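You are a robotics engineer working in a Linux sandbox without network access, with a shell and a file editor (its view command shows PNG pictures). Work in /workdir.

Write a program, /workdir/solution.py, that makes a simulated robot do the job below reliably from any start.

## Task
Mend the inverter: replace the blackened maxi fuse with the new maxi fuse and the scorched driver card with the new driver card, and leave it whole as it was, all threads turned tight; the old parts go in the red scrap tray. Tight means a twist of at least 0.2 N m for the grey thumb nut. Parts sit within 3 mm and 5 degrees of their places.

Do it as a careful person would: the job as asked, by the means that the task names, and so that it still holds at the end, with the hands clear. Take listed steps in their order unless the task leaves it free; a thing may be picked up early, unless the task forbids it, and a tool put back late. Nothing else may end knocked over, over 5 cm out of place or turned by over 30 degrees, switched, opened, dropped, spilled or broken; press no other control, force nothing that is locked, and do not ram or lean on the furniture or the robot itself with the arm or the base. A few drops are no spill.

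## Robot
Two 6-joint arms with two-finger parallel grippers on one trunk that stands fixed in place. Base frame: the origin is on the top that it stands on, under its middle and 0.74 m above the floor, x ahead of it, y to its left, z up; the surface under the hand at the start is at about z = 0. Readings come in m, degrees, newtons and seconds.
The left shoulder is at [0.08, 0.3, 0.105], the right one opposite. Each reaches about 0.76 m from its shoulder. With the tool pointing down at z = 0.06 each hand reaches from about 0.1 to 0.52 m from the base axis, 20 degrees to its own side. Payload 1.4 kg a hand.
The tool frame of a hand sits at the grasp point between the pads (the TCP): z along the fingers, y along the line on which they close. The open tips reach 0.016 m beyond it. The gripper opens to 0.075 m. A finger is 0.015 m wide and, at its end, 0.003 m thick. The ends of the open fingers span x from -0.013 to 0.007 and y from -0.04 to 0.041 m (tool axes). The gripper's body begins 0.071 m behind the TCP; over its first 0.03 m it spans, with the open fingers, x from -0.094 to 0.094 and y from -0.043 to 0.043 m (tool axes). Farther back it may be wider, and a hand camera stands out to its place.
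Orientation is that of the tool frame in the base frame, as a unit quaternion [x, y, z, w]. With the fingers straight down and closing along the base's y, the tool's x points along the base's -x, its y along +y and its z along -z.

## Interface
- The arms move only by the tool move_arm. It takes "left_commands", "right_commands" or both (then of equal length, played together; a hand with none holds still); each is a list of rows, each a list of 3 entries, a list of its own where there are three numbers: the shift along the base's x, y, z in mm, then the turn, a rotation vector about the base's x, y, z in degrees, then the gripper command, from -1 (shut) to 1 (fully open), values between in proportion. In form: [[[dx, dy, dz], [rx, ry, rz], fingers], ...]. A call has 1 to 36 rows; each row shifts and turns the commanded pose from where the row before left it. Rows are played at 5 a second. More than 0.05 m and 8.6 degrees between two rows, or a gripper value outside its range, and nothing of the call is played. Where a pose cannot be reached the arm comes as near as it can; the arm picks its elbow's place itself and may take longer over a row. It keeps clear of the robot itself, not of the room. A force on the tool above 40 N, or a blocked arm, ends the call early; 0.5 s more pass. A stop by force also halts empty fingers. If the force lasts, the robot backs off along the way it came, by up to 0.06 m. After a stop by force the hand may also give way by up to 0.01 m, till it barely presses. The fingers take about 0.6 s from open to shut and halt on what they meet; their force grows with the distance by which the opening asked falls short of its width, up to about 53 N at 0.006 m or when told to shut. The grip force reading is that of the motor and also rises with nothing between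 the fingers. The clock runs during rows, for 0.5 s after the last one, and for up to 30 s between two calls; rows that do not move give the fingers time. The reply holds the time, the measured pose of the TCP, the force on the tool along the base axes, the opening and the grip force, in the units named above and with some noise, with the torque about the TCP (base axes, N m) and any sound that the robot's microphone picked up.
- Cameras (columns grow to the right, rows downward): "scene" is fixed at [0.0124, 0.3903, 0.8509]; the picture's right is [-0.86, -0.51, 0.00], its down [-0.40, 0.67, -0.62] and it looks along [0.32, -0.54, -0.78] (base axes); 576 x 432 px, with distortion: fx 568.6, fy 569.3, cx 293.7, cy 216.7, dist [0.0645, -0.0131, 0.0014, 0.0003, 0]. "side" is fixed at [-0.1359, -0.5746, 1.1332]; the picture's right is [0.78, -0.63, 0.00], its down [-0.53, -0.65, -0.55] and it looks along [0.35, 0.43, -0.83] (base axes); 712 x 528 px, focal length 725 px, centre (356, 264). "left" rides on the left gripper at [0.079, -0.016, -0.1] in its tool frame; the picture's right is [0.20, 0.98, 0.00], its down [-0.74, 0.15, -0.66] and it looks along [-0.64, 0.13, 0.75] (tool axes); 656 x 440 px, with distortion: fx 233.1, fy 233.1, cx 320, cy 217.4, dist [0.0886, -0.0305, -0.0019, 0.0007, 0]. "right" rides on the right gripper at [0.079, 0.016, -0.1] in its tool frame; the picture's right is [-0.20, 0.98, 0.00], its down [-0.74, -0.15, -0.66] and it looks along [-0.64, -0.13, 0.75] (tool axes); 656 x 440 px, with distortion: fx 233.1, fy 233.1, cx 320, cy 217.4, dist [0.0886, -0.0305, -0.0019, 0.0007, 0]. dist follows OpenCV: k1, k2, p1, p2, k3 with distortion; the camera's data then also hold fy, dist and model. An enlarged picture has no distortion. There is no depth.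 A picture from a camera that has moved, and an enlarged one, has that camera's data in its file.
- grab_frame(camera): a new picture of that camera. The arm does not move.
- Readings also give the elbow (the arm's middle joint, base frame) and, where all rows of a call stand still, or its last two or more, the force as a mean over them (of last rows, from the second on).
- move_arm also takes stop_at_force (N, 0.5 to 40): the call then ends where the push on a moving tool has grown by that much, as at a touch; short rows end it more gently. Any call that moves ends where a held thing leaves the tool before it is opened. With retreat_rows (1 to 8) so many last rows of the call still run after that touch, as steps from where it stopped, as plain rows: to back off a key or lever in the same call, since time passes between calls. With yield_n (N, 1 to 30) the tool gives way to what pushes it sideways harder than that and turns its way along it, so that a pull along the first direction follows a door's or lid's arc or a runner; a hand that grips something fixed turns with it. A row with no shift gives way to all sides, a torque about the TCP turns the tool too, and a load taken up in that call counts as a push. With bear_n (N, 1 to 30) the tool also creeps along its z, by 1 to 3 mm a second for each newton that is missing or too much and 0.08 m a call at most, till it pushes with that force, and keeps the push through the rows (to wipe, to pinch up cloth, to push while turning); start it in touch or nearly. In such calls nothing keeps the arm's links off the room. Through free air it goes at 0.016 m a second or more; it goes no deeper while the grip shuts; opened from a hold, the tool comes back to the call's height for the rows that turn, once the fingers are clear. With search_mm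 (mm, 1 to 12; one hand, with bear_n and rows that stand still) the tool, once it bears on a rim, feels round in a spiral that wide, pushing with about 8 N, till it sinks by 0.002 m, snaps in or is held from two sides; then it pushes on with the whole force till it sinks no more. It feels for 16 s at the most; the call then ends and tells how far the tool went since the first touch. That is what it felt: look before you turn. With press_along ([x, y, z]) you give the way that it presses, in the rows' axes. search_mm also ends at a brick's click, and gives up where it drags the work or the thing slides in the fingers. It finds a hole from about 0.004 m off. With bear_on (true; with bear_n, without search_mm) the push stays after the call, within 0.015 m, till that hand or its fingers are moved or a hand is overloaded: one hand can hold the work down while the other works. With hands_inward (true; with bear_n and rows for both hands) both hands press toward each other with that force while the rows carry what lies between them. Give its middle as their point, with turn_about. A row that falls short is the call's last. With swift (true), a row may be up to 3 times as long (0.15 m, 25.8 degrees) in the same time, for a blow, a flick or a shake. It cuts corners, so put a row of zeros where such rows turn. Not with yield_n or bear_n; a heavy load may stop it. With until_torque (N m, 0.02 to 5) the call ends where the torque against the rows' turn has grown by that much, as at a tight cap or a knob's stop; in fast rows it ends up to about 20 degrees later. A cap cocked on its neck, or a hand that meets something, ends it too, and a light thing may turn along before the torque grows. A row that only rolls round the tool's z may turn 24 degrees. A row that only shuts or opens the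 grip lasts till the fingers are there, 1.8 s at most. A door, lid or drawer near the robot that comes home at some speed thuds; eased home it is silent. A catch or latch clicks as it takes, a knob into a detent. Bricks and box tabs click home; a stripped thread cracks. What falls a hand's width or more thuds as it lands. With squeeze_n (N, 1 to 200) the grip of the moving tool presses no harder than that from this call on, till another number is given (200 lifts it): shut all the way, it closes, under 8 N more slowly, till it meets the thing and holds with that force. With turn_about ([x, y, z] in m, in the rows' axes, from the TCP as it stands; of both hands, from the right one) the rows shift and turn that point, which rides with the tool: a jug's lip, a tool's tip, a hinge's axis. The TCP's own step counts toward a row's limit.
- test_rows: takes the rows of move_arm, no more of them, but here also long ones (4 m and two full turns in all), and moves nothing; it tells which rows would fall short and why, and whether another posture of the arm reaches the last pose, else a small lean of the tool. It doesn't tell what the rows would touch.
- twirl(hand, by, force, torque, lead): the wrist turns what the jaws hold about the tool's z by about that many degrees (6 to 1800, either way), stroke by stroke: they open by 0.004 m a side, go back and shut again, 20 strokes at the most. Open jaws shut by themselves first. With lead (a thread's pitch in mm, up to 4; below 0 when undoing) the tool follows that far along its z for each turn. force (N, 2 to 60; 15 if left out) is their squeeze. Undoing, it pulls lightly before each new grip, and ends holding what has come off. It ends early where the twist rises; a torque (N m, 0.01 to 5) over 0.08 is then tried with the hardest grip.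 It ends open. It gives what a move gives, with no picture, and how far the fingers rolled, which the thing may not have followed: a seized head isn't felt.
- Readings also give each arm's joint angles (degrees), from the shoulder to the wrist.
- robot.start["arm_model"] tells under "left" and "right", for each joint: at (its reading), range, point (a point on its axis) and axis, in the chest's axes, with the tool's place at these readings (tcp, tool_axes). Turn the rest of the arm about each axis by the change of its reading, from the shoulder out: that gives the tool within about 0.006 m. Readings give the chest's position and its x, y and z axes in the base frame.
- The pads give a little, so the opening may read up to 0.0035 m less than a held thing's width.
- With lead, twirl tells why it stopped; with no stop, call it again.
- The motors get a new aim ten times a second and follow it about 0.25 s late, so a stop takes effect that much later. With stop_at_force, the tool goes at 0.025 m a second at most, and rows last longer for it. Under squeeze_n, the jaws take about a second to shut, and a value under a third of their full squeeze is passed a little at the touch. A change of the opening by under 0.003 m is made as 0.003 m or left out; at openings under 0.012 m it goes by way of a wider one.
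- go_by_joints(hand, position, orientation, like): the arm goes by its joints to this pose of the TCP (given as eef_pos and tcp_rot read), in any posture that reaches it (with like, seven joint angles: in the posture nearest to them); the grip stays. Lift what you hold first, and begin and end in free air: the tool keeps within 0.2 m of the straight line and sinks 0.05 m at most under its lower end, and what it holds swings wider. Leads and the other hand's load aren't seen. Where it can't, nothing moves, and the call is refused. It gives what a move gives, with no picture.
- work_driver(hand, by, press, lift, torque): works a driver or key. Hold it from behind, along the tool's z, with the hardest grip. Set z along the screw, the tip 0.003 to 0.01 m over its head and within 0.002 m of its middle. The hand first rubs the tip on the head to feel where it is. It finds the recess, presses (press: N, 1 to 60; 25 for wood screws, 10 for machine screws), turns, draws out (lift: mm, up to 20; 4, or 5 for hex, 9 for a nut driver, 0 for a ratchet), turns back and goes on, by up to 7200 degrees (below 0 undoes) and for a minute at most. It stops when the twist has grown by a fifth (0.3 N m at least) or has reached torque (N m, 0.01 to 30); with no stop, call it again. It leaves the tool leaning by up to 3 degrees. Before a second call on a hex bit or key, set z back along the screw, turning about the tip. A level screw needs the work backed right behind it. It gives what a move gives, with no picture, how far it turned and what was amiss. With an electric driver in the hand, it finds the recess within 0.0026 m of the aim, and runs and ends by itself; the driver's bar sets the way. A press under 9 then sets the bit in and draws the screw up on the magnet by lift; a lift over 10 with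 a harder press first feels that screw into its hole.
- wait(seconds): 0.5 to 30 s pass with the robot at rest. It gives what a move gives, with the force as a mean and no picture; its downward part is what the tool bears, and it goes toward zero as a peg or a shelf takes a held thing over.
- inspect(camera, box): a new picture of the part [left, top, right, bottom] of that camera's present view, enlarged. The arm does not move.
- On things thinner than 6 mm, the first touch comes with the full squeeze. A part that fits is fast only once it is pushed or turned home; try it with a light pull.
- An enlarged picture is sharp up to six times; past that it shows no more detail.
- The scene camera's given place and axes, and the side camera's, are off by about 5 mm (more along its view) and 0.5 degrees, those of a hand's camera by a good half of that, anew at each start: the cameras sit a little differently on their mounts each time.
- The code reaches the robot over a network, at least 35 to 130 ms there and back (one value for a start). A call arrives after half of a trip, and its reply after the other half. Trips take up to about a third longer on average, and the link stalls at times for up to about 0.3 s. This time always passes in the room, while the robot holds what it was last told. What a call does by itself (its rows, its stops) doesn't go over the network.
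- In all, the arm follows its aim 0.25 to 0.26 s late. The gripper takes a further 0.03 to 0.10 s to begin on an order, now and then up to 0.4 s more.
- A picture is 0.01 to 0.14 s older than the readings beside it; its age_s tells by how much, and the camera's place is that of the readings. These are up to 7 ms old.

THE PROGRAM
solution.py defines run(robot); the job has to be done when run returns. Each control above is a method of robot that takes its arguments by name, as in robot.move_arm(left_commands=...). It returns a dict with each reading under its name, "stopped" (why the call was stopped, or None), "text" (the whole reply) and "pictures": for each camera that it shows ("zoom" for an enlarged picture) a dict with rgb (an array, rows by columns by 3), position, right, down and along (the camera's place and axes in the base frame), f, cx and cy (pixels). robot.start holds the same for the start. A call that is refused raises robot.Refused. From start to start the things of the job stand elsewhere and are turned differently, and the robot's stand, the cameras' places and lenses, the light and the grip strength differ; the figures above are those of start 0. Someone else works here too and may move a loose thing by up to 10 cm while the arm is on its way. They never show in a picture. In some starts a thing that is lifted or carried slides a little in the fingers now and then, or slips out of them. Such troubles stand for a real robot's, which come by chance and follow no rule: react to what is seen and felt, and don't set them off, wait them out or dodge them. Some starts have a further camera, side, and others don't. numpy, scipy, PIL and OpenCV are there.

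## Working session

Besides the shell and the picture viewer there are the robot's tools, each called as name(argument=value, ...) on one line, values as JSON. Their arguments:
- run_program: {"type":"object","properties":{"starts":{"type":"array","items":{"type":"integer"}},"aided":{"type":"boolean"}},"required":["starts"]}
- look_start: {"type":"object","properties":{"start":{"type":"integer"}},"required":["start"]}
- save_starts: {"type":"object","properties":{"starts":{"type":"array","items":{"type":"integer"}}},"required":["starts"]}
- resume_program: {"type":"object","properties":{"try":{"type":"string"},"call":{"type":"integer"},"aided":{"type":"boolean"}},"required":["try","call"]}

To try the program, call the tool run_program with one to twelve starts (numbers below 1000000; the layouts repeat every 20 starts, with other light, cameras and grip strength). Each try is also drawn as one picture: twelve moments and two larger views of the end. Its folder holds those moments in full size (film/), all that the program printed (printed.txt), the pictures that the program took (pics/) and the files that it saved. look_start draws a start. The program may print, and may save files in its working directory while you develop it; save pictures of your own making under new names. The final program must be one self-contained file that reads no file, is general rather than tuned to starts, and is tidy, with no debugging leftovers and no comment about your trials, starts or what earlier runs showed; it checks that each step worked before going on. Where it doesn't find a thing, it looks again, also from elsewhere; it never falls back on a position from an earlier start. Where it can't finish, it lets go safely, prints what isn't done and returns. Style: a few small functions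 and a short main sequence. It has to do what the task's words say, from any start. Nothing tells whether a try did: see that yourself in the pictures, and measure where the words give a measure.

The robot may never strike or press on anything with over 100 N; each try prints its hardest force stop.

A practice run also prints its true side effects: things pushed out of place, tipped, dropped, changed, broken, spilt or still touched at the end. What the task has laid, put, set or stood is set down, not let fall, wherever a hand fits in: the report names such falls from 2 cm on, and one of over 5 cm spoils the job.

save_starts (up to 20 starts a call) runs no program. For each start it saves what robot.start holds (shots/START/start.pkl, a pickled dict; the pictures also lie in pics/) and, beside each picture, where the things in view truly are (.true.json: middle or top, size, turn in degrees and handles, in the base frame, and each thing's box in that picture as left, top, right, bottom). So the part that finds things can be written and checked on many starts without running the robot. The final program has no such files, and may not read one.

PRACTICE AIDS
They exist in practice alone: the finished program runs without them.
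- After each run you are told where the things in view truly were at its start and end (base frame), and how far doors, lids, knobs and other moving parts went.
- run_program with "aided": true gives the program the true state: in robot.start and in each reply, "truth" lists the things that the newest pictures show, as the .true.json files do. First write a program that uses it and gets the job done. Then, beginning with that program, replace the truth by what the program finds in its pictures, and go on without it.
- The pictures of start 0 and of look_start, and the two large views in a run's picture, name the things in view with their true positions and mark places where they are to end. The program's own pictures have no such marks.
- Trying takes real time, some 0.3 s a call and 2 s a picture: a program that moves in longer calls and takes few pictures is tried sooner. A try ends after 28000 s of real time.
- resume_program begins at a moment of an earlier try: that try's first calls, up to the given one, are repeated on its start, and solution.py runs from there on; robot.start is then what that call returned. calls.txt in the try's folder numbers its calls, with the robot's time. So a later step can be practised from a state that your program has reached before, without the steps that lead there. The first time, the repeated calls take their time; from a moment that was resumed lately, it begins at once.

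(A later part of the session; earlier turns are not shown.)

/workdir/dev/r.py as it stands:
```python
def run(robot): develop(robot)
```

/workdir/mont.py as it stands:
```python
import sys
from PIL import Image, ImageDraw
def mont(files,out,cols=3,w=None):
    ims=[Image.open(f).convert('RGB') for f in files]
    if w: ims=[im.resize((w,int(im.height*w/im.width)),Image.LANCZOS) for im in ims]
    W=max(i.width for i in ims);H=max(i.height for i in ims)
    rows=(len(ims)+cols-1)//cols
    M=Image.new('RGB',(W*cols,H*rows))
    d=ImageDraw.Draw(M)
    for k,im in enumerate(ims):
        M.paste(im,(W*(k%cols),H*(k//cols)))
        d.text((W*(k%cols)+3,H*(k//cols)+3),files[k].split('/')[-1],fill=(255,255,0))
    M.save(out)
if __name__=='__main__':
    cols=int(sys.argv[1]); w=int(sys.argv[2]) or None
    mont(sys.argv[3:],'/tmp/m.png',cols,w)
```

run_program(starts=[100,101,102,103,104,105,106,107,108,109,110,111], aided=false)

```text
start 100: the program ran to its end; ended at 1875 s after 1267 calls; force stops 0; side effects: none; picture: runs/036_start100/film.png
truly, at the start (base frame, m): inverter guard middle [0.325, 0.0, 0.069], turned -90.0 degrees; inverter cover middle [0.325, 0.0, 0.067], turned -90.0 degrees; new maxi fuse middle [0.237, -0.144, 0.013], turned -103.0 degrees; new driver card middle [0.181, -0.296, 0.007], turned 58.0 degrees; grey thumb nut middle [0.274, 0.086, 0.088], turned -90.0 degrees; grey thumb nut middle [0.376, 0.086, 0.088], turned -90.0 degrees; grey thumb nut middle [0.273, -0.086, 0.088], turned -90.0 degrees; grey thumb nut middle [0.376, -0.086, 0.088], turned -90.0 degrees; inv scrap top [0.395, -0.187, 0.012], turned 138.0 degrees; red scrap tray middle [0.395, -0.187, 0.021], turned 138.0 degrees; inverter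 chassis middle [0.325, 0.006, 0.048], turned -90.0 degrees; repair kit board middle [0.375, 0.0, 0.011], turned -90.0 degrees; inverter leaflet middle [0.646, -0.037, 0.133], turned -91.0 degrees
truly, at the end (base frame, m): inverter guard middle [0.325, 0.0, 0.069], turned -90.0 degrees; inverter cover middle [0.325, 0.0, 0.067], turned -90.0 degrees; grey thumb nut middle [0.274, 0.087, 0.088], turned -51.0 degrees; grey thumb nut middle [0.377, 0.086, 0.088], turned -55.0 degrees; grey thumb nut middle [0.273, -0.086, 0.088], turned -54.0 degrees; grey thumb nut middle [0.376, -0.087, 0.088], turned -35.0 degrees; blackened maxi fuse middle [0.413, -0.216, 0.017], turned 7.0 degrees; scorched driver card middle [0.374, -0.181, 0.016], turned -175.0 degrees; inv scrap top [0.395, -0.187, 0.012], turned 138.0 degrees; inverter chassis middle [0.325, 0.006, 0.048], turned -90.0 degrees; red scrap tray middle [0.395, -0.187, 0.021], turned 138.0 degrees; repair kit board middle [0.375, 0.0, 0.011], turned -90.0 degrees
The inverter is mended.

start 101: the program ran to its end; ended at 1968 s after 1223 calls; force stops 0; side effects: none; picture: runs/036_start101/film.png
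truly, at the start (base frame, m): inverter guard middle [0.325, -0.05, 0.069], turned -90.0 degrees; inverter cover middle [0.325, -0.05, 0.067], turned -90.0 degrees; new maxi fuse middle [0.29, -0.186, 0.013], turned 96.0 degrees; new driver card middle [0.261, -0.348, 0.012], turned -106.0 degrees; grey thumb nut middle [0.274, 0.036, 0.088], turned -90.0 degrees; grey thumb nut middle [0.376, 0.036, 0.088], turned -90.0 degrees; grey thumb nut middle [0.273, -0.136, 0.088], turned -90.0 degrees; grey thumb nut middle [0.376, -0.136, 0.088], turned -90.0 degrees; inv scrap top [0.409, -0.252, 0.012], turned 118.0 degrees; red scrap tray middle [0.409, -0.252, 0.021], turned 118.0 degrees; repair kit board middle [0.375, -0.05, 0.011], turned -90.0 degrees; inverter chassis middle [0.325, -0.044, 0.048], turned -90.0 degrees; inverter leaflet middle [0.643, -0.05, 0.133], turned -90.0 degrees
truly, at the end (base frame, m): inverter guard middle [0.326, -0.05, 0.069], turned -90.0 degrees; inverter cover middle [0.326, -0.05, 0.067], turned -90.0 degrees; new driver card middle [0.303, -0.074, 0.041], turned -90.0 degrees; grey thumb nut middle [0.274, 0.036, 0.088], turned -55.0 degrees; grey thumb nut middle [0.377, 0.036, 0.088], turned -56.0 degrees; grey thumb nut middle [0.274, -0.137, 0.088], turned -173.0 degrees; grey thumb nut middle [0.377, -0.137, 0.088], turned -90.0 degrees; blackened maxi fuse middle [0.432, -0.289, 0.017], turned 40.0 degrees; scorched driver card middle [0.396, -0.234, 0.016], turned 175.0 degrees; inv scrap top [0.409, -0.252, 0.012], turned 118.0 degrees; inverter chassis middle [0.326, -0.044, 0.048], turned -90.0 degrees; red scrap tray middle [0.409, -0.252, 0.021], turned 118.0 degrees; repair kit board middle [0.375, -0.05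, 0.011], turned -90.0 degrees
The inverter is mended.

start 102: the program ran to its end; ended at 1977 s after 1298 calls; force stops 4, the hardest at 40 N; side effects: none; picture: runs/036_start102/film.png
truly, at the start (base frame, m): inverter guard middle [0.325, 0.1, 0.069], turned -90.0 degrees; inverter cover middle [0.325, 0.1, 0.067], turned -90.0 degrees; new maxi fuse middle [0.232, -0.064, 0.013], turned -56.0 degrees; new driver card middle [0.258, -0.218, 0.012], turned 12.0 degrees; grey thumb nut middle [0.274, 0.186, 0.088], turned -90.0 degrees; grey thumb nut middle [0.376, 0.186, 0.088], turned -90.0 degrees; grey thumb nut middle [0.273, 0.014, 0.088], turned -90.0 degrees; grey thumb nut middle [0.376, 0.014, 0.088], turned -90.0 degrees; inv scrap top [0.381, -0.074, 0.012], turned -88.0 degrees; inverter chassis middle [0.325, 0.106, 0.048], turned -90.0 degrees; repair kit board middle [0.375, 0.1, 0.011], turned -90.0 degrees; red scrap tray middle [0.381, -0.074, 0.021], turned -88.0 degrees; inverter leaflet middle [0.643, 0.1, 0.133], turned -90.0 degrees
truly, at the end (base frame, m): inverter guard middle [0.325, 0.1, 0.069], turned -90.0 degrees; inverter cover middle [0.326, 0.099, 0.067], turned -90.0 degrees; grey thumb nut middle [0.274, 0.186, 0.088], turned -17.0 degrees; grey thumb nut middle [0.377, 0.186, 0.088], turned -48.0 degrees; grey thumb nut middle [0.274, 0.013, 0.088], turned -89.0 degrees; grey thumb nut middle [0.485, -0.021, 0.017], turned -144.0 degrees; blackened maxi fuse middle [0.384, -0.044, 0.017], turned -43.0 degrees; scorched driver card middle [0.386, -0.111, 0.016], turned -167.0 degrees; inv scrap top [0.381, -0.074, 0.012], turned -88.0 degrees; inverter chassis middle [0.325, 0.106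, 0.048], turned -90.0 degrees; red scrap tray middle [0.381, -0.074, 0.021], turned -88.0 degrees; repair kit board middle [0.375, 0.1, 0.011], turned -90.0 degrees
Trouble: the nut does not stay in its place.
Trouble: the left arm was stopped on its way.
Trouble: the left arm was stopped on its way.
Trouble: the nut does not stay in its place.
Trouble: the left arm was stopped on its way.
Trouble: the nut does not stay in its place.
Not done: screw a nut on.

start 103: the program ran to its end; ended at 2040 s after 1335 calls; force stops 0; side effects: none; picture: runs/036_start103/film.png
truly, at the start (base frame, m): inverter guard middle [0.325, 0.25, 0.069], turned -90.0 degrees; inverter cover middle [0.325, 0.25, 0.067], turned -90.0 degrees; new maxi fuse middle [0.14, 0.119, 0.005], turned -22.0 degrees; new driver card middle [0.116, -0.05, 0.004], turned 82.0 degrees; grey thumb nut middle [0.273, 0.336, 0.088], turned -90.0 degrees; grey thumb nut middle [0.376, 0.337, 0.088], turned -90.0 degrees; grey thumb nut middle [0.273, 0.164, 0.088], turned -90.0 degrees; grey thumb nut middle [0.376, 0.164, 0.088], turned -90.0 degrees; inv scrap top [0.367, 0.074, 0.012], turned -5.0 degrees; repair kit board middle [0.375, 0.25, 0.011], turned -90.0 degrees; inverter chassis middle [0.325, 0.257, 0.048], turned -90.0 degrees; red scrap tray middle [0.367, 0.074, 0.021], turned -5.0 degrees; inverter leaflet middle [0.643, 0.25, 0.133], turned -90.0 degrees
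truly, at the end (base frame, m): inverter guard middle [0.325, 0.249, 0.069], turned -90.0 degrees; inverter cover middle [0.325, 0.25, 0.067], turned -90.0 degrees; new maxi fuse middle [0.301, 0.28, 0.037], turned -90.0 degrees; new driver card middle [0.303, 0.226, 0.041], turned -90.0 degrees; grey thumb nut middle [0.273, 0.336, 0.088], turned -42.0 degrees; grey thumb nut middle [0.376, 0.336, 0.088], turned 145.0 degrees; grey thumb nut middle [0.274, 0.163, 0.088], turned -89.0 degrees; grey thumb nut middle [0.377, 0.163, 0.088], turned -52.0 degrees; blackened maxi fuse middle [0.341, 0.083, 0.017], turned -30.0 degrees; scorched driver card middle [0.401, 0.074, 0.016], turned -147.0 degrees; inv scrap top [0.367, 0.074, 0.012], turned -5.0 degrees; inverter chassis middle [0.325, 0.256, 0.048], turned -90.0 degrees; repair kit board middle [0.375, 0.25, 0.011], turned -90.0 degrees; red scrap tray middle [0.367, 0.074, 0.021], turned -5.0 degrees
Trouble: the new card does not go in.
The inverter is mended.

start 104: the program ran to its end; ended at 1969 s after 1246 calls; force stops 0; side effects: none; picture: runs/036_start104/film.png
truly, at the start (base frame, m): inverter guard middle [0.325, 0.1, 0.069], turned -90.0 degrees; inverter cover middle [0.325, 0.1, 0.067], turned -90.0 degrees; new maxi fuse middle [0.151, -0.108, 0.005], turned -124.0 degrees; new driver card middle [0.128, -0.208, 0.004], turned 93.0 degrees; grey thumb nut middle [0.274, 0.186, 0.088], turned -90.0 degrees; grey thumb nut middle [0.376, 0.186, 0.088], turned -90.0 degrees; grey thumb nut middle [0.273, 0.014, 0.088], turned -90.0 degrees; grey thumb nut middle [0.376, 0.014, 0.088], turned -90.0 degrees; inv scrap top [0.349, -0.088, 0.012], turned -126.0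 degrees; inverter chassis middle [0.325, 0.106, 0.048], turned -90.0 degrees; repair kit board middle [0.375, 0.1, 0.011], turned -90.0 degrees; red scrap tray middle [0.349, -0.088, 0.021], turned -126.0 degrees; inverter leaflet middle [0.643, 0.1, 0.133], turned -90.0 degrees
truly, at the end (base frame, m): inverter guard middle [0.326, 0.1, 0.069], turned -90.0 degrees; inverter cover middle [0.326, 0.099, 0.067], turned -90.0 degrees; new maxi fuse middle [0.302, 0.129, 0.038], turned -90.0 degrees; new driver card middle [0.304, 0.076, 0.041], turned -90.0 degrees; grey thumb nut middle [0.274, 0.186, 0.088], turned -67.0 degrees; grey thumb nut middle [0.377, 0.186, 0.088], turned -66.0 degrees; grey thumb nut middle [0.274, 0.013, 0.088], turned -64.0 degrees; grey thumb nut middle [0.377, 0.013, 0.088], turned -65.0 degrees; blackened maxi fuse middle [0.329, -0.115, 0.017], turned -53.0 degrees; scorched driver card middle [0.367, -0.076, 0.016], turned -162.0 degrees; inv scrap top [0.349, -0.088, 0.012], turned -126.0 degrees; red scrap tray middle [0.349, -0.088, 0.021], turned -126.0 degrees; inverter chassis middle [0.326, 0.106, 0.048], turned -90.0 degrees; repair kit board middle [0.375, 0.1, 0.011], turned -90.0 degrees
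The inverter is mended.

start 105: the program ran to its end; ended at 1852 s after 1214 calls; force stops 0; side effects: none; picture: runs/036_start105/film.png
truly, at the start (base frame, m): inverter guard middle [0.325, 0.05, 0.069], turned -90.0 degrees; inverter cover middle [0.325, 0.05, 0.067], turned -90.0 degrees; new maxi fuse middle [0.123, -0.098, 0.005], turned 88.0 degrees; new driver card middle [0.234, -0.247, 0.012], turned 167.0 degrees; grey thumb nut middle [0.274, 0.136, 0.088], turned -90.0 degrees; grey thumb nut middle [0.376, 0.136, 0.088], turned -90.0 degrees; grey thumb nut middle [0.273, -0.036, 0.088], turned -90.0 degrees; grey thumb nut middle [0.376, -0.036, 0.088], turned -90.0 degrees; inv scrap top [0.357, -0.165, 0.012], turned -90.0 degrees; red scrap tray middle [0.357, -0.165, 0.021], turned -90.0 degrees; inverter chassis middle [0.325, 0.056, 0.048], turned -90.0 degrees; repair kit board middle [0.375, 0.05, 0.011], turned -90.0 degrees; inverter leaflet middle [0.643, 0.05, 0.133], turned -90.0 degrees
truly, at the end (base frame, m): inverter guard middle [0.326, 0.05, 0.069], turned -90.0 degrees; inverter cover middle [0.325, 0.05, 0.067], turned -90.0 degrees; new maxi fuse middle [0.301, 0.08, 0.038], turned -90.0 degrees; new driver card middle [0.303, 0.026, 0.041], turned -90.0 degrees; grey thumb nut middle [0.274, 0.136, 0.088], turned -47.0 degrees; grey thumb nut middle [0.377, 0.136, 0.088], turned -45.0 degrees; grey thumb nut middle [0.274, -0.037, 0.088], turned -65.0 degrees; grey thumb nut middle [0.377, -0.037, 0.088], turned -52.0 degrees; blackened maxi fuse middle [0.347, -0.2, 0.017], turned -38.0 degrees; scorched driver card middle [0.348, -0.134, 0.016], turned -136.0 degrees; inv scrap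 top [0.357, -0.165, 0.012], turned -90.0 degrees; red scrap tray middle [0.357, -0.165, 0.021], turned -90.0 degrees; inverter chassis middle [0.325, 0.056, 0.048], turned -90.0 degrees; repair kit board middle [0.375, 0.05, 0.011], turned -90.0 degrees
Trouble: the right arm was stopped on its way.
The inverter is mended.

start 106: the program ran to its end; ended at 2093 s after 1411 calls; force stops 1, the hardest at 40 N; side effects: none; picture: runs/036_start106/film.png
truly, at the start (base frame, m): inverter guard middle [0.325, 0.1, 0.069], turned -90.0 degrees; inverter cover middle [0.325, 0.1, 0.067], turned -90.0 degrees; new maxi fuse middle [0.206, -0.112, 0.012], turned -56.0 degrees; new driver card middle [0.288, -0.212, 0.012], turned -163.0 degrees; grey thumb nut middle [0.274, 0.186, 0.088], turned -90.0 degrees; grey thumb nut middle [0.376, 0.186, 0.088], turned -90.0 degrees; grey thumb nut middle [0.273, 0.014, 0.088], turned -90.0 degrees; grey thumb nut middle [0.376, 0.014, 0.088], turned -90.0 degrees; inv scrap top [0.357, -0.115, 0.012], turned -90.0 degrees; red scrap tray middle [0.357, -0.115, 0.021], turned -90.0 degrees; inverter chassis middle [0.325, 0.106, 0.048], turned -90.0 degrees; repair kit board middle [0.375, 0.1, 0.011], turned -90.0 degrees; inverter leaflet middle [0.643, 0.1, 0.133], turned -90.0 degrees
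truly, at the end (base frame, m): inverter guard middle [0.325, 0.099, 0.069], turned -90.0 degrees; inverter cover middle [0.325, 0.1, 0.067], turned -90.0 degrees; new maxi fuse middle [0.301, 0.129, 0.038], turned -90.0 degrees; new driver card middle [0.303, 0.076, 0.041], turned -90.0 degrees; grey thumb nut middle [0.274, 0.186, 0.088], turned -38.0 degrees; grey thumb nut middle [0.377, 0.186, 0.088], turned -173.0 degrees; grey thumb nut middle [0.273, 0.013, 0.088], turned -69.0 degrees; grey thumb nut middle [0.376, 0.013, 0.088], turned 36.0 degrees; blackened maxi fuse middle [0.366, -0.082, 0.017], turned -52.0 degrees; scorched driver card middle [0.36, -0.149, 0.016], turned -170.0 degrees; inv scrap top [0.357, -0.115, 0.012], turned -90.0 degrees; red scrap tray middle [0.357, -0.115, 0.021], turned -90.0 degrees; inverter chassis middle [0.325, 0.106, 0.048], turned -90.0 degrees; repair kit board middle [0.375, 0.1, 0.011], turned -90.0 degrees
Trouble: the cover has slipped from the fingers.
Trouble: the right arm was stopped on its way.
The inverter is mended.

start 107: the program ran to its end; ended at 1961 s after 1220 calls; force stops 0; side effects: none; picture: runs/036_start107/film.png
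truly, at the start (base frame, m): inverter guard middle [0.325, 0.05, 0.069], turned -90.0 degrees; inverter cover middle [0.325, 0.05, 0.067], turned -90.0 degrees; new maxi fuse middle [0.118, -0.082, 0.005], turned 138.0 degrees; new driver card middle [0.315, -0.181, 0.012], turned -63.0 degrees; grey thumb nut middle [0.274, 0.136, 0.088], turned -90.0 degrees; grey thumb nut middle [0.376, 0.136, 0.088], turned -90.0 degrees; grey thumb nut middle [0.273, -0.036, 0.088], turned -90.0 degrees; grey thumb nut middle [0.376, -0.036, 0.088], turned -90.0 degrees; inv scrap top [0.402, -0.156, 0.012], turned 82.0 degrees; red scrap tray middle [0.402, -0.156, 0.021], turned 82.0 degrees; inverter chassis middle [0.325, 0.056, 0.048], turned -90.0 degrees; repair kit board middle [0.375, 0.05, 0.011], turned -90.0 degrees; inverter leaflet middle [0.644, 0.067, 0.133], turned -90.0 degrees
truly, at the end (base frame, m): inverter guard middle [0.325, 0.049, 0.069], turned -90.0 degrees; inverter cover middle [0.326, 0.049, 0.067], turned -90.0 degrees; new maxi fuse middle [0.301, 0.08, 0.037], turned -90.0 degrees; new driver card middle [0.303, 0.026, 0.041], turned -90.0 degrees; grey thumb nut middle [0.274, 0.136, 0.088], turned -21.0 degrees; grey thumb nut middle [0.377, 0.136, 0.088], turned -110.0 degrees; grey thumb nut middle [0.274, -0.037, 0.088], turned -44.0 degrees; grey thumb nut middle [0.377, -0.037, 0.088], turned 43.0 degrees; blackened maxi fuse middle [0.423, -0.13, 0.017], turned -110.0 degrees; scorched driver card middle [0.397, -0.188, 0.016], turned -180.0 degrees; inv scrap top [0.402, -0.156, 0.012], turned 82.0 degrees; inverter chassis middle [0.325, 0.056, 0.048], turned -90.0 degrees; red scrap tray middle [0.402, -0.156, 0.021], turned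 82.0 degrees; repair kit board middle [0.375, 0.05, 0.011], turned -90.0 degrees
The inverter is mended.

start 108: the program ran to its end; ended at 2036 s after 1277 calls; force stops 0; side effects: none; picture: runs/036_start108/film.png
truly, at the start (base frame, m): inverter guard middle [0.275, 0.1, 0.069], turned -90.0 degrees; inverter cover middle [0.275, 0.1, 0.067], turned -90.0 degrees; new maxi fuse middle [0.153, -0.056, 0.01], turned 14.0 degrees; new driver card middle [0.018, -0.137, 0.004], turned -44.0 degrees; grey thumb nut middle [0.224, 0.186, 0.088], turned -90.0 degrees; grey thumb nut middle [0.326, 0.186, 0.088], turned -90.0 degrees; grey thumb nut middle [0.223, 0.014, 0.088], turned -90.0 degrees; grey thumb nut middle [0.326, 0.014, 0.088], turned -90.0 degrees; inv scrap top [0.295, -0.104, 0.012], turned 142.0 degrees; repair kit board middle [0.325, 0.1, 0.011], turned -90.0 degrees; inverter chassis middle [0.275, 0.106, 0.048], turned -90.0 degrees; red scrap tray middle [0.295, -0.104, 0.021], turned 142.0 degrees; inverter leaflet middle [0.593, 0.1, 0.133], turned -90.0 degrees
truly, at the end (base frame, m): inverter guard middle [0.275, 0.099, 0.069], turned -90.0 degrees; inverter cover middle [0.275, 0.1, 0.067], turned -90.0 degrees; new maxi fuse middle [0.251, 0.13, 0.038], turned -90.0 degrees; new driver card middle [0.253, 0.076, 0.041], turned -90.0 degrees; grey thumb nut middle [0.223, 0.186, 0.088], turned -25.0 degrees; grey thumb nut middle [0.326, 0.186, 0.088], turned -52.0 degrees; grey thumb nut middle [0.223, 0.013, 0.088], turned -69.0 degrees; grey thumb nut middle [0.326, 0.013, 0.088], turned -99.0 degrees; blackened maxi fuse middle [0.263, -0.089, 0.017], turned -64.0 degrees; scorched driver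 card middle [0.318, -0.131, 0.016], turned -166.0 degrees; inv scrap top [0.295, -0.104, 0.012], turned 142.0 degrees; red scrap tray middle [0.295, -0.104, 0.021], turned 142.0 degrees; inverter chassis middle [0.275, 0.106, 0.048], turned -90.0 degrees; repair kit board middle [0.325, 0.1, 0.011], turned -90.0 degrees
Trouble: the right arm was stopped on its way.
Trouble: the right arm was stopped on its way.
Trouble: the right arm was stopped on its way.
The inverter is mended.

start 109: the program ran to its end; ended at 2128 s after 1376 calls; force stops 0; side effects: none; picture: runs/036_start109/film.png
truly, at the start (base frame, m): inverter guard middle [0.325, 0.1, 0.069], turned -90.0 degrees; inverter cover middle [0.325, 0.1, 0.067], turned -90.0 degrees; new maxi fuse middle [0.076, -0.03, 0.005], turned 4.0 degrees; new driver card middle [0.211, -0.163, 0.012], turned 99.0 degrees; grey thumb nut middle [0.274, 0.186, 0.088], turned -90.0 degrees; grey thumb nut middle [0.376, 0.186, 0.088], turned -90.0 degrees; grey thumb nut middle [0.273, 0.014, 0.088], turned -90.0 degrees; grey thumb nut middle [0.376, 0.014, 0.088], turned -90.0 degrees; inv scrap top [0.383, -0.087, 0.012], turned -41.0 degrees; inverter chassis middle [0.325, 0.106, 0.048], turned -90.0 degrees; repair kit board middle [0.375, 0.1, 0.011], turned -90.0 degrees; red scrap tray middle [0.383, -0.087, 0.021], turned -41.0 degrees; inverter leaflet middle [0.643, 0.1, 0.133], turned -90.0 degrees
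truly, at the end (base frame, m): inverter guard middle [0.325, 0.101, 0.069], turned -90.0 degrees; inverter cover middle [0.325, 0.1, 0.067], turned -90.0 degrees; new maxi fuse middle [0.301, 0.13, 0.038], turned -90.0 degrees; new driver card middle [0.303, 0.076, 0.041], turned -90.0 degrees; grey thumb nut middle [0.274, 0.187, 0.088], turned -26.0 degrees; grey thumb nut middle [0.377, 0.186, 0.088], turned -96.0 degrees; grey thumb nut middle [0.273, 0.014, 0.088], turned -62.0 degrees; grey thumb nut middle [0.376, 0.013, 0.088], turned -144.0 degrees; blackened maxi fuse middle [0.36, -0.075, 0.017], turned -56.0 degrees; scorched driver card middle [0.406, -0.112, 0.016], turned -169.0 degrees; inv scrap top [0.383, -0.087, 0.012], turned -41.0 degrees; red scrap tray middle [0.383, -0.087, 0.021], turned -41.0 degrees; inverter chassis middle [0.325, 0.107, 0.048], turned -90.0 degrees; repair kit board middle [0.375, 0.1, 0.011], turned -90.0 degrees
Trouble: the fingers have missed the new fuse.
The inverter is mended.

start 110: the program ran to its end; ended at 2105 s after 1358 calls; force stops 0; side effects: none; picture: runs/036_start110/film.png
truly, at the start (base frame, m): inverter guard middle [0.325, 0.05, 0.069], turned -90.0 degrees; inverter cover middle [0.325, 0.05, 0.067], turned -90.0 degrees; new maxi fuse middle [0.287, -0.137, 0.013], turned -5.0 degrees; new driver card middle [0.19, -0.225, 0.008], turned 127.0 degrees; grey thumb nut middle [0.273, 0.136, 0.088], turned -90.0 degrees; grey thumb nut middle [0.376, 0.136, 0.088], turned -90.0 degrees; grey thumb nut middle [0.273, -0.036, 0.088], turned -90.0 degrees; grey thumb nut middle [0.376, -0.036, 0.088], turned -90.0 degrees; inv scrap top [0.381, -0.144, 0.012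], turned -128.0 degrees; red scrap tray middle [0.381, -0.144, 0.021], turned -128.0 degrees; inverter chassis middle [0.325, 0.057, 0.048], turned -90.0 degrees; repair kit board middle [0.375, 0.05, 0.011], turned -90.0 degrees; inverter leaflet middle [0.643, 0.05, 0.133], turned -90.0 degrees
truly, at the end (base frame, m): inverter guard middle [0.324, 0.05, 0.069], turned -90.0 degrees; inverter cover middle [0.325, 0.05, 0.067], turned -90.0 degrees; new maxi fuse middle [0.301, 0.08, 0.038], turned -90.0 degrees; new driver card middle [0.303, 0.026, 0.041], turned -90.0 degrees; grey thumb nut middle [0.273, 0.136, 0.088], turned -56.0 degrees; grey thumb nut middle [0.376, 0.136, 0.088], turned -69.0 degrees; grey thumb nut middle [0.273, -0.037, 0.088], turned -70.0 degrees; grey thumb nut middle [0.376, -0.037, 0.088], turned -71.0 degrees; blackened maxi fuse middle [0.409, -0.115, 0.017], turned -77.0 degrees; scorched driver card middle [0.364, -0.174, 0.016], turned -171.0 degrees; inv scrap top [0.381, -0.144, 0.012], turned -129.0 degrees; red scrap tray middle [0.381, -0.144, 0.021], turned -129.0 degrees; inverter chassis middle [0.325, 0.056, 0.048], turned -90.0 degrees; repair kit board middle [0.375, 0.05, 0.011], turned -90.0 degrees
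The inverter is mended.

start 111: the program ran to its end; ended at 1879 s after 1204 calls; force stops 0; side effects: none; picture: runs/036_start111/film.png
truly, at the start (base frame, m): inverter guard middle [0.325, 0.05, 0.069], turned -90.0 degrees; inverter cover middle [0.325, 0.05, 0.067], turned -90.0 degrees; new maxi fuse middle [0.292, -0.115, 0.013], turned -19.0 degrees; new driver card middle [0.232, -0.176, 0.013], turned -116.0 degrees; grey thumb nut middle [0.274, 0.136, 0.088], turned -90.0 degrees; grey thumb nut middle [0.376, 0.136, 0.088], turned -90.0 degrees; grey thumb nut middle [0.274, -0.036, 0.088], turned -90.0 degrees; grey thumb nut middle [0.376, -0.036, 0.088], turned -90.0 degrees; inv scrap top [0.408, -0.125, 0.012], turned 22.0 degrees; red scrap tray middle [0.408, -0.125, 0.021], turned 22.0 degrees; inverter chassis middle [0.325, 0.056, 0.048], turned -90.0 degrees; repair kit board middle [0.375, 0.05, 0.011], turned -90.0 degrees; inverter leaflet middle [0.643, 0.05, 0.133], turned -90.0 degrees
truly, at the end (base frame, m): inverter guard middle [0.326, 0.049, 0.069], turned -90.0 degrees; inverter cover middle [0.326, 0.05, 0.067], turned -90.0 degrees; new maxi fuse middle [0.302, 0.079, 0.037], turned -90.0 degrees; new driver card middle [0.303, 0.025, 0.041], turned -90.0 degrees; grey thumb nut middle [0.274, 0.136, 0.088], turned -37.0 degrees; grey thumb nut middle [0.377, 0.136, 0.088], turned -63.0 degrees; grey thumb nut middle [0.274, -0.037, 0.088], turned -63.0 degrees; grey thumb nut middle [0.377, -0.037, 0.088], turned 2.0 degrees; blackened maxi fuse middle [0.44, -0.109, 0.017], turned -108.0 degrees; scorched driver card middle [0.384, -0.14, 0.016], turned -176.0 degrees; inv scrap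 top [0.408, -0.125, 0.012], turned 22.0 degrees; inverter chassis middle [0.326, 0.056, 0.048], turned -90.0 degrees; repair kit board middle [0.375, 0.05, 0.011], turned -90.0 degrees; red scrap tray middle [0.408, -0.125, 0.021], turned 22.0 degrees
The inverter is mended.
```

```bash
cd /workdir && ls runs/036_start102 | head; ls runs/036_start102/pics | wc -l; ls runs/036_start102/pics | tail -5; head -c 1500 runs/036_start102/calls.txt; echo; for s in 102 105 106 108; do echo == $s; grep -n -i "stop\|reach\|refus" runs/036_start$s/calls.txt | cut -c1-260 | head -14; done
```

```text
calls.txt
film
film.png
pics
printed.txt
solution.py
418
952_left.png
953_zoom.json
953_zoom.png
955_left.json
955_left.png
1 0.1 s grab_frame
2 0.5 s grab_frame
3 2.1 s move_arm
4 3.9 s move_arm
5 5.0 s move_arm
6 5.8 s move_arm
7 5.8 s inspect
8 6.8 s move_arm
9 6.9 s inspect
10 8.1 s move_arm
11 8.1 s inspect
12 9.6 s move_arm
13 9.6 s grab_frame
14 9.7 s grab_frame
15 10.7 s move_arm
16 12.4 s move_arm
17 13.6 s move_arm
18 14.4 s move_arm
19 14.4 s inspect
20 15.4 s move_arm
21 15.5 s inspect
22 16.5 s move_arm
23 16.5 s inspect
24 18.9 s move_arm
25 19.0 s grab_frame
26 19.1 s grab_frame
27 19.3 s grab_frame
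28 21.4 s move_arm
29 23.0 s move_arm
30 24.2 s move_arm
31 24.2 s grab_frame
32 24.4 s inspect
33 24.9 s grab_frame
34 25.0 s grab_frame
35 25.9 s move_arm
36 28.7 s move_arm
37 28.7 s grab_frame
38 28.8 s grab_frame
39 31.7 s move_arm
40 33.5 s move_arm
41 33.5 s grab_frame
42 33.6 s inspect
43 34.2 s grab_frame
44 35.7 s move_arm
45 37.6 s move_arm
46 39.4 s move_arm
47 39.5 s grab_frame
48 39.6 s inspect
49 42.2 s move_arm
50 44.2 s move_arm
51 46.9 s move_arm
52 47.0 s grab_frame
53 49.8 s move_arm
54 49.9 s grab_frame
55 51.1 s move_arm
56 52.3 s move_arm
57 53.4 s move_arm
58 55.4 s move_arm
59 57.1 s move_arm
60 60.2 s move_arm
61 61.2 s move_arm
62 64.4 s move_arm
63 65.5 s move_arm
64 66.7 s move_arm
65 68.4 s move_arm
66 71.5 s move_arm
67 72.5 s move_arm
68 75.7 s move_arm
69 76.8 s move_arm
70 78.0 s move_arm
71 79.2 s move_arm
72 80.3 s move_arm
73 83.5 s move_arm
74 84.5 s move_arm
75 87.6 s move_arm
76 88.8 s move_arm
77 90.0 s move_arm
78 91.7 s move_arm
79 94.8 s move_a
== 102
== 105
== 106
== 108
```

View /workdir/runs/036_start102/film.png

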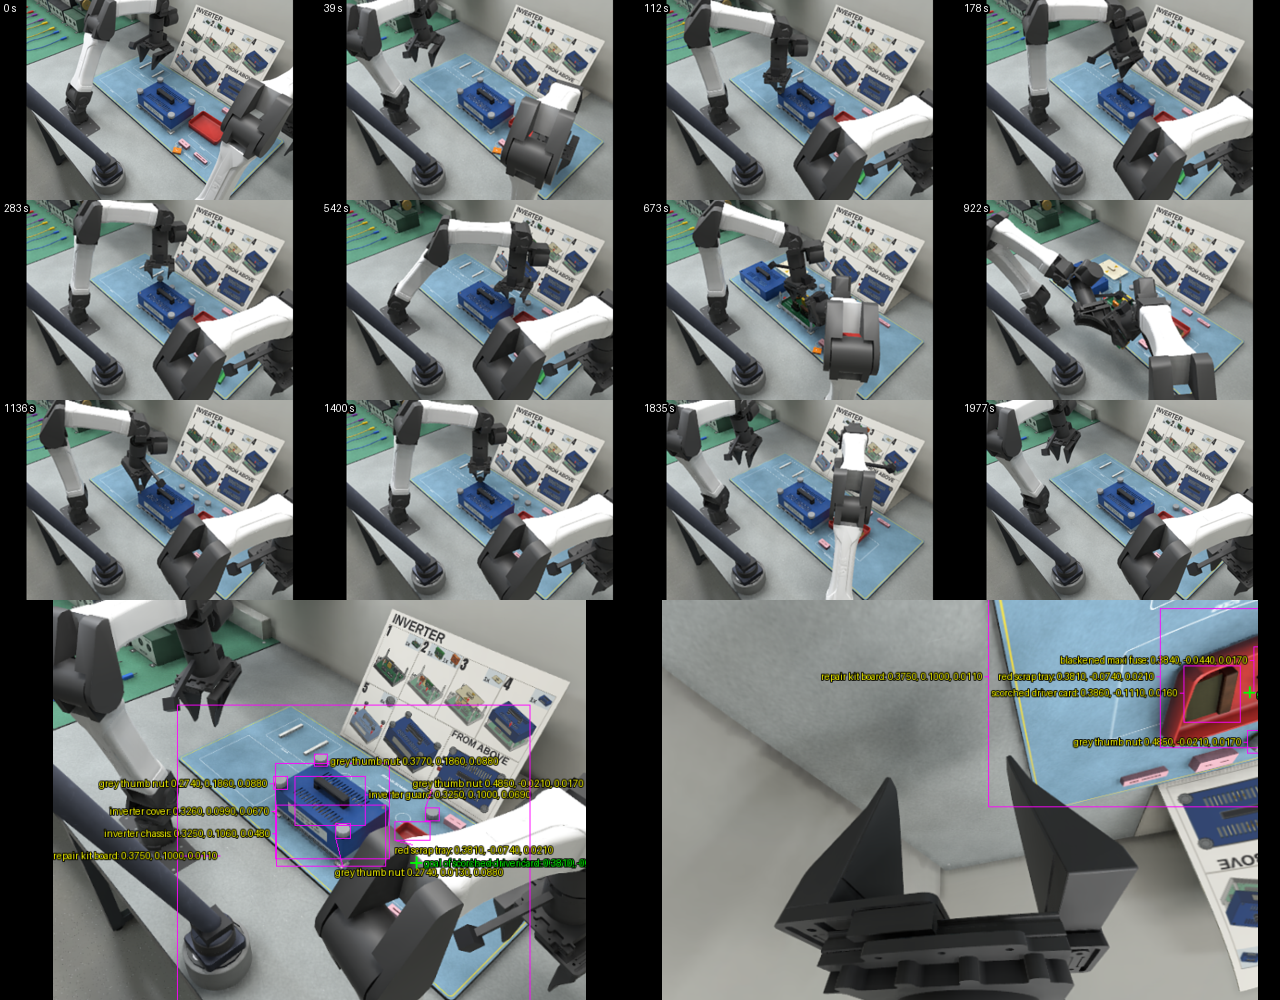

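```bash
cd /workdir && ls runs/036_start102/pics | grep png | sort -n | tail -42 | tr '\n' ' '; echo; tail -135 runs/036_start102/calls.txt | awk '{printf "%s:%s:%s  ", $1,$2,substr($4,1,4)}'
```

```text
1209_right.png 1210_zoom.png 1215_left.png 1216_zoom.png 1225_right.png 1226_zoom.png 1231_left.png 1232_zoom.png 1246_right.png 1247_zoom.png 1260_right.png 1261_zoom.png 1266_left.png 1267_zoom.png 1272_right.png 1273_zoom.png 1278_left.png 1279_zoom.png 1285_right.png 1286_zoom.png 1291_left.png 1292_zoom.png 1299_right.png 1300_zoom.png 1305_left.png 1306_zoom.png 1321_right.png 1322_zoom.png 1327_left.png 1328_zoom.png 1333_right.png 1334_zoom.png 1338_right.png 1339_zoom.png 1345_left.png 1346_zoom.png 1351_right.png 1352_zoom.png 1356_right.png 1357_zoom.png 1363_left.png 1364_zoom.png 
1164:1738.4:grab  1165:1738.5:insp  1166:1741.5:move  1167:1742.6:move  1168:1743.8:move  1169:1745.3:move  1170:1746.1:go_b  1171:1746.9:go_b  1172:1747.6:go_b  1173:1750.1:move  1174:1751.0:move  1175:1754.8:move  1176:1758.2:move  1177:1759.9:move  1178:1760.0:grab  1179:1760.1:insp  1180:1762.5:move  1181:1765.9:move  1182:1770.5:move  1183:1773.1:move  1184:1773.9:go_b  1185:1774.6:go_b  1186:1775.4:go_b  1187:1777.4:move  1188:1778.6:move  1189:1782.3:move  1190:1785.7:move  1191:1787.5:move  1192:1787.6:grab  1193:1787.7:insp  1194:1789.8:move  1195:1793.2:move  1196:1797.2:move  1197:1799.4:move  1198:1799.5:grab  1199:1799.6:insp  1200:1802.6:move  1201:1806.4:move  1202:1809.8:move  1203:1811.6:move  1204:1811.6:grab  1205:1811.7:insp  1206:1813.5:move  1207:1817.0:move  1208:1821.2:move  1209:1823.5:move  1210:1823.5:grab  1211:1823.6:insp  1212:1827.8:move  1213:1831.8:move  1214:1835.2:move  1215:1837.0:move  1216:1837.0:grab  1217:1837.1:insp  1218:1838.8:move  1219:1842.1:move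  1220:1846.3:move  1221:1848.2:move  1222:1848.3:grab  1223:1848.4:insp  1224:1850.7:go_b  1225:1851.5:go_b  1226:1853.5:move  1227:1857.3:move  1228:1860.7:move  1229:1862.5:move  1230:1862.5:grab  1231:1862.6:insp  1232:1865.0:move  1233:1868.4:move  1234:1872.5:move  1235:1874.6:move  1236:1874.7:grab  1237:1874.8:insp  1238:1876.5:move  1239:1877.7:move  1240:1878.8:move  1241:1880.0:move  1242:1881.2:move  1243:1882.3:move  1244:1883.1:go_b  1245:1883.8:go_b  1246:1884.6:go_b  1247:1886.8:move  1248:1887.7:move  1249:1891.4:move  1250:1894.8:move  1251:1896.6:move  1252:1896.7:grab  1253:1896.8:insp  1254:1899.1:move  1255:1902.5:move  1256:1906.6:move  1257:1908.7:move  1258:1908.8:grab  1259:1908.9:insp  1260:1912.2:move  1261:1916.0:move  1262:1919.4:move  1263:1921.1:move  1264:1921.2:grab  1265:1921.3:insp  1266:1923.4:move  1267:1924.6:move  1268:1926.1:move  1269:1926.2:grab  1270:1926.3:insp  1271:1928.0:move  1272:1931.3:move  1273:1935.5:move  1274:1937.7:move  1275:1937.8:grab  1276:1937.9:insp  1277:1941.5:move  1278:1945.5:move  1279:1948.8:move  1280:1950.6:move  1281:1950.7:grab  1282:1950.8:insp  1283:1952.7:move  1284:1954.0:move  1285:1955.6:move  1286:1955.6:grab  1287:1955.7:insp  1288:1957.8:move  1289:1961.1:move  1290:1962.5:move  1291:1966.2:move  1292:1968.0:move  1293:1968.0:grab  1294:1968.1:insp  1295:1970.2:go_b  1296:1971.0:go_b  1297:1972.6:move  1298:1976.6:move  
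```

```bash
cd /workdir/runs/036_start102/pics && ls | grep png | sort -n | tail -56 | head -16 | tr '\n' ' '; cd /workdir; P=runs/036_start102/pics; python3 mont.py 4 400 $P/1209_right.png $P/1210_zoom.png $P/1215_left.png $P/1216_zoom.png $P/1225_right.png $P/1226_zoom.png $P/1231_left.png $P/1232_zoom.png $P/1246_right.png $P/1247_zoom.png $P/1260_right.png $P/1261_zoom.png $P/1266_left.png $P/1267_zoom.png $P/1272_right.png $P/1273_zoom.png $P/1333_right.png $P/1334_zoom.png $P/1338_right.png $P/1339_zoom.png
```

```text
1178_zoom.png 1179_right.png 1181_scene.png 1182_side.png 1184_left.png 1185_left.png 1188_left.png 1189_zoom.png 1193_right.png 1194_right.png 1197_right.png 1198_zoom.png 1203_left.png 1204_zoom.png 1209_right.png 1210_zoom.png 
```

View /tmp/m.png

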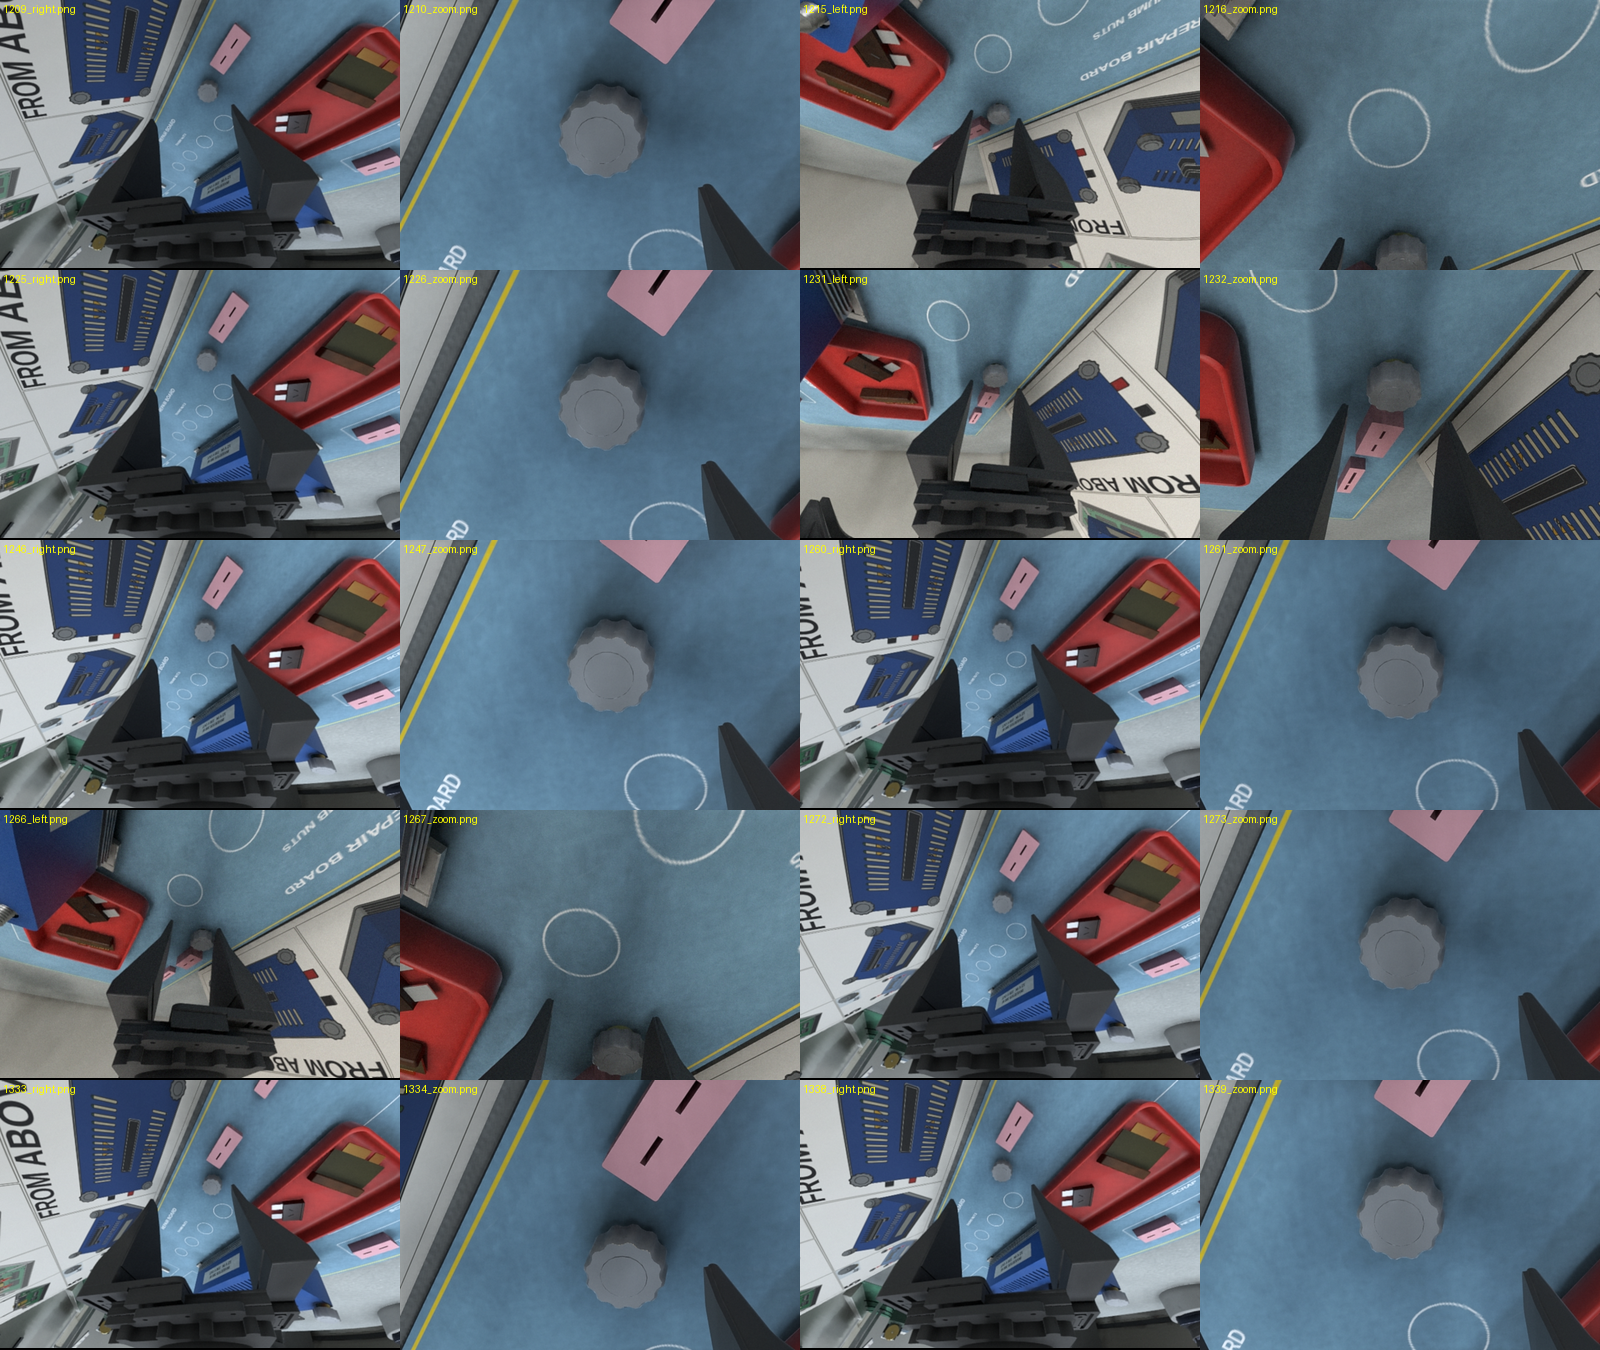

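```bash
cd /workdir && ./mk.sh dev/core.py dev/things.py dev/job.py dev/dbg.py dev/r.py && python3 dev/lint.py solution.py; cp /tmp/final_036.py /workdir/final_036.txt
```

```text
unused ['run']
```

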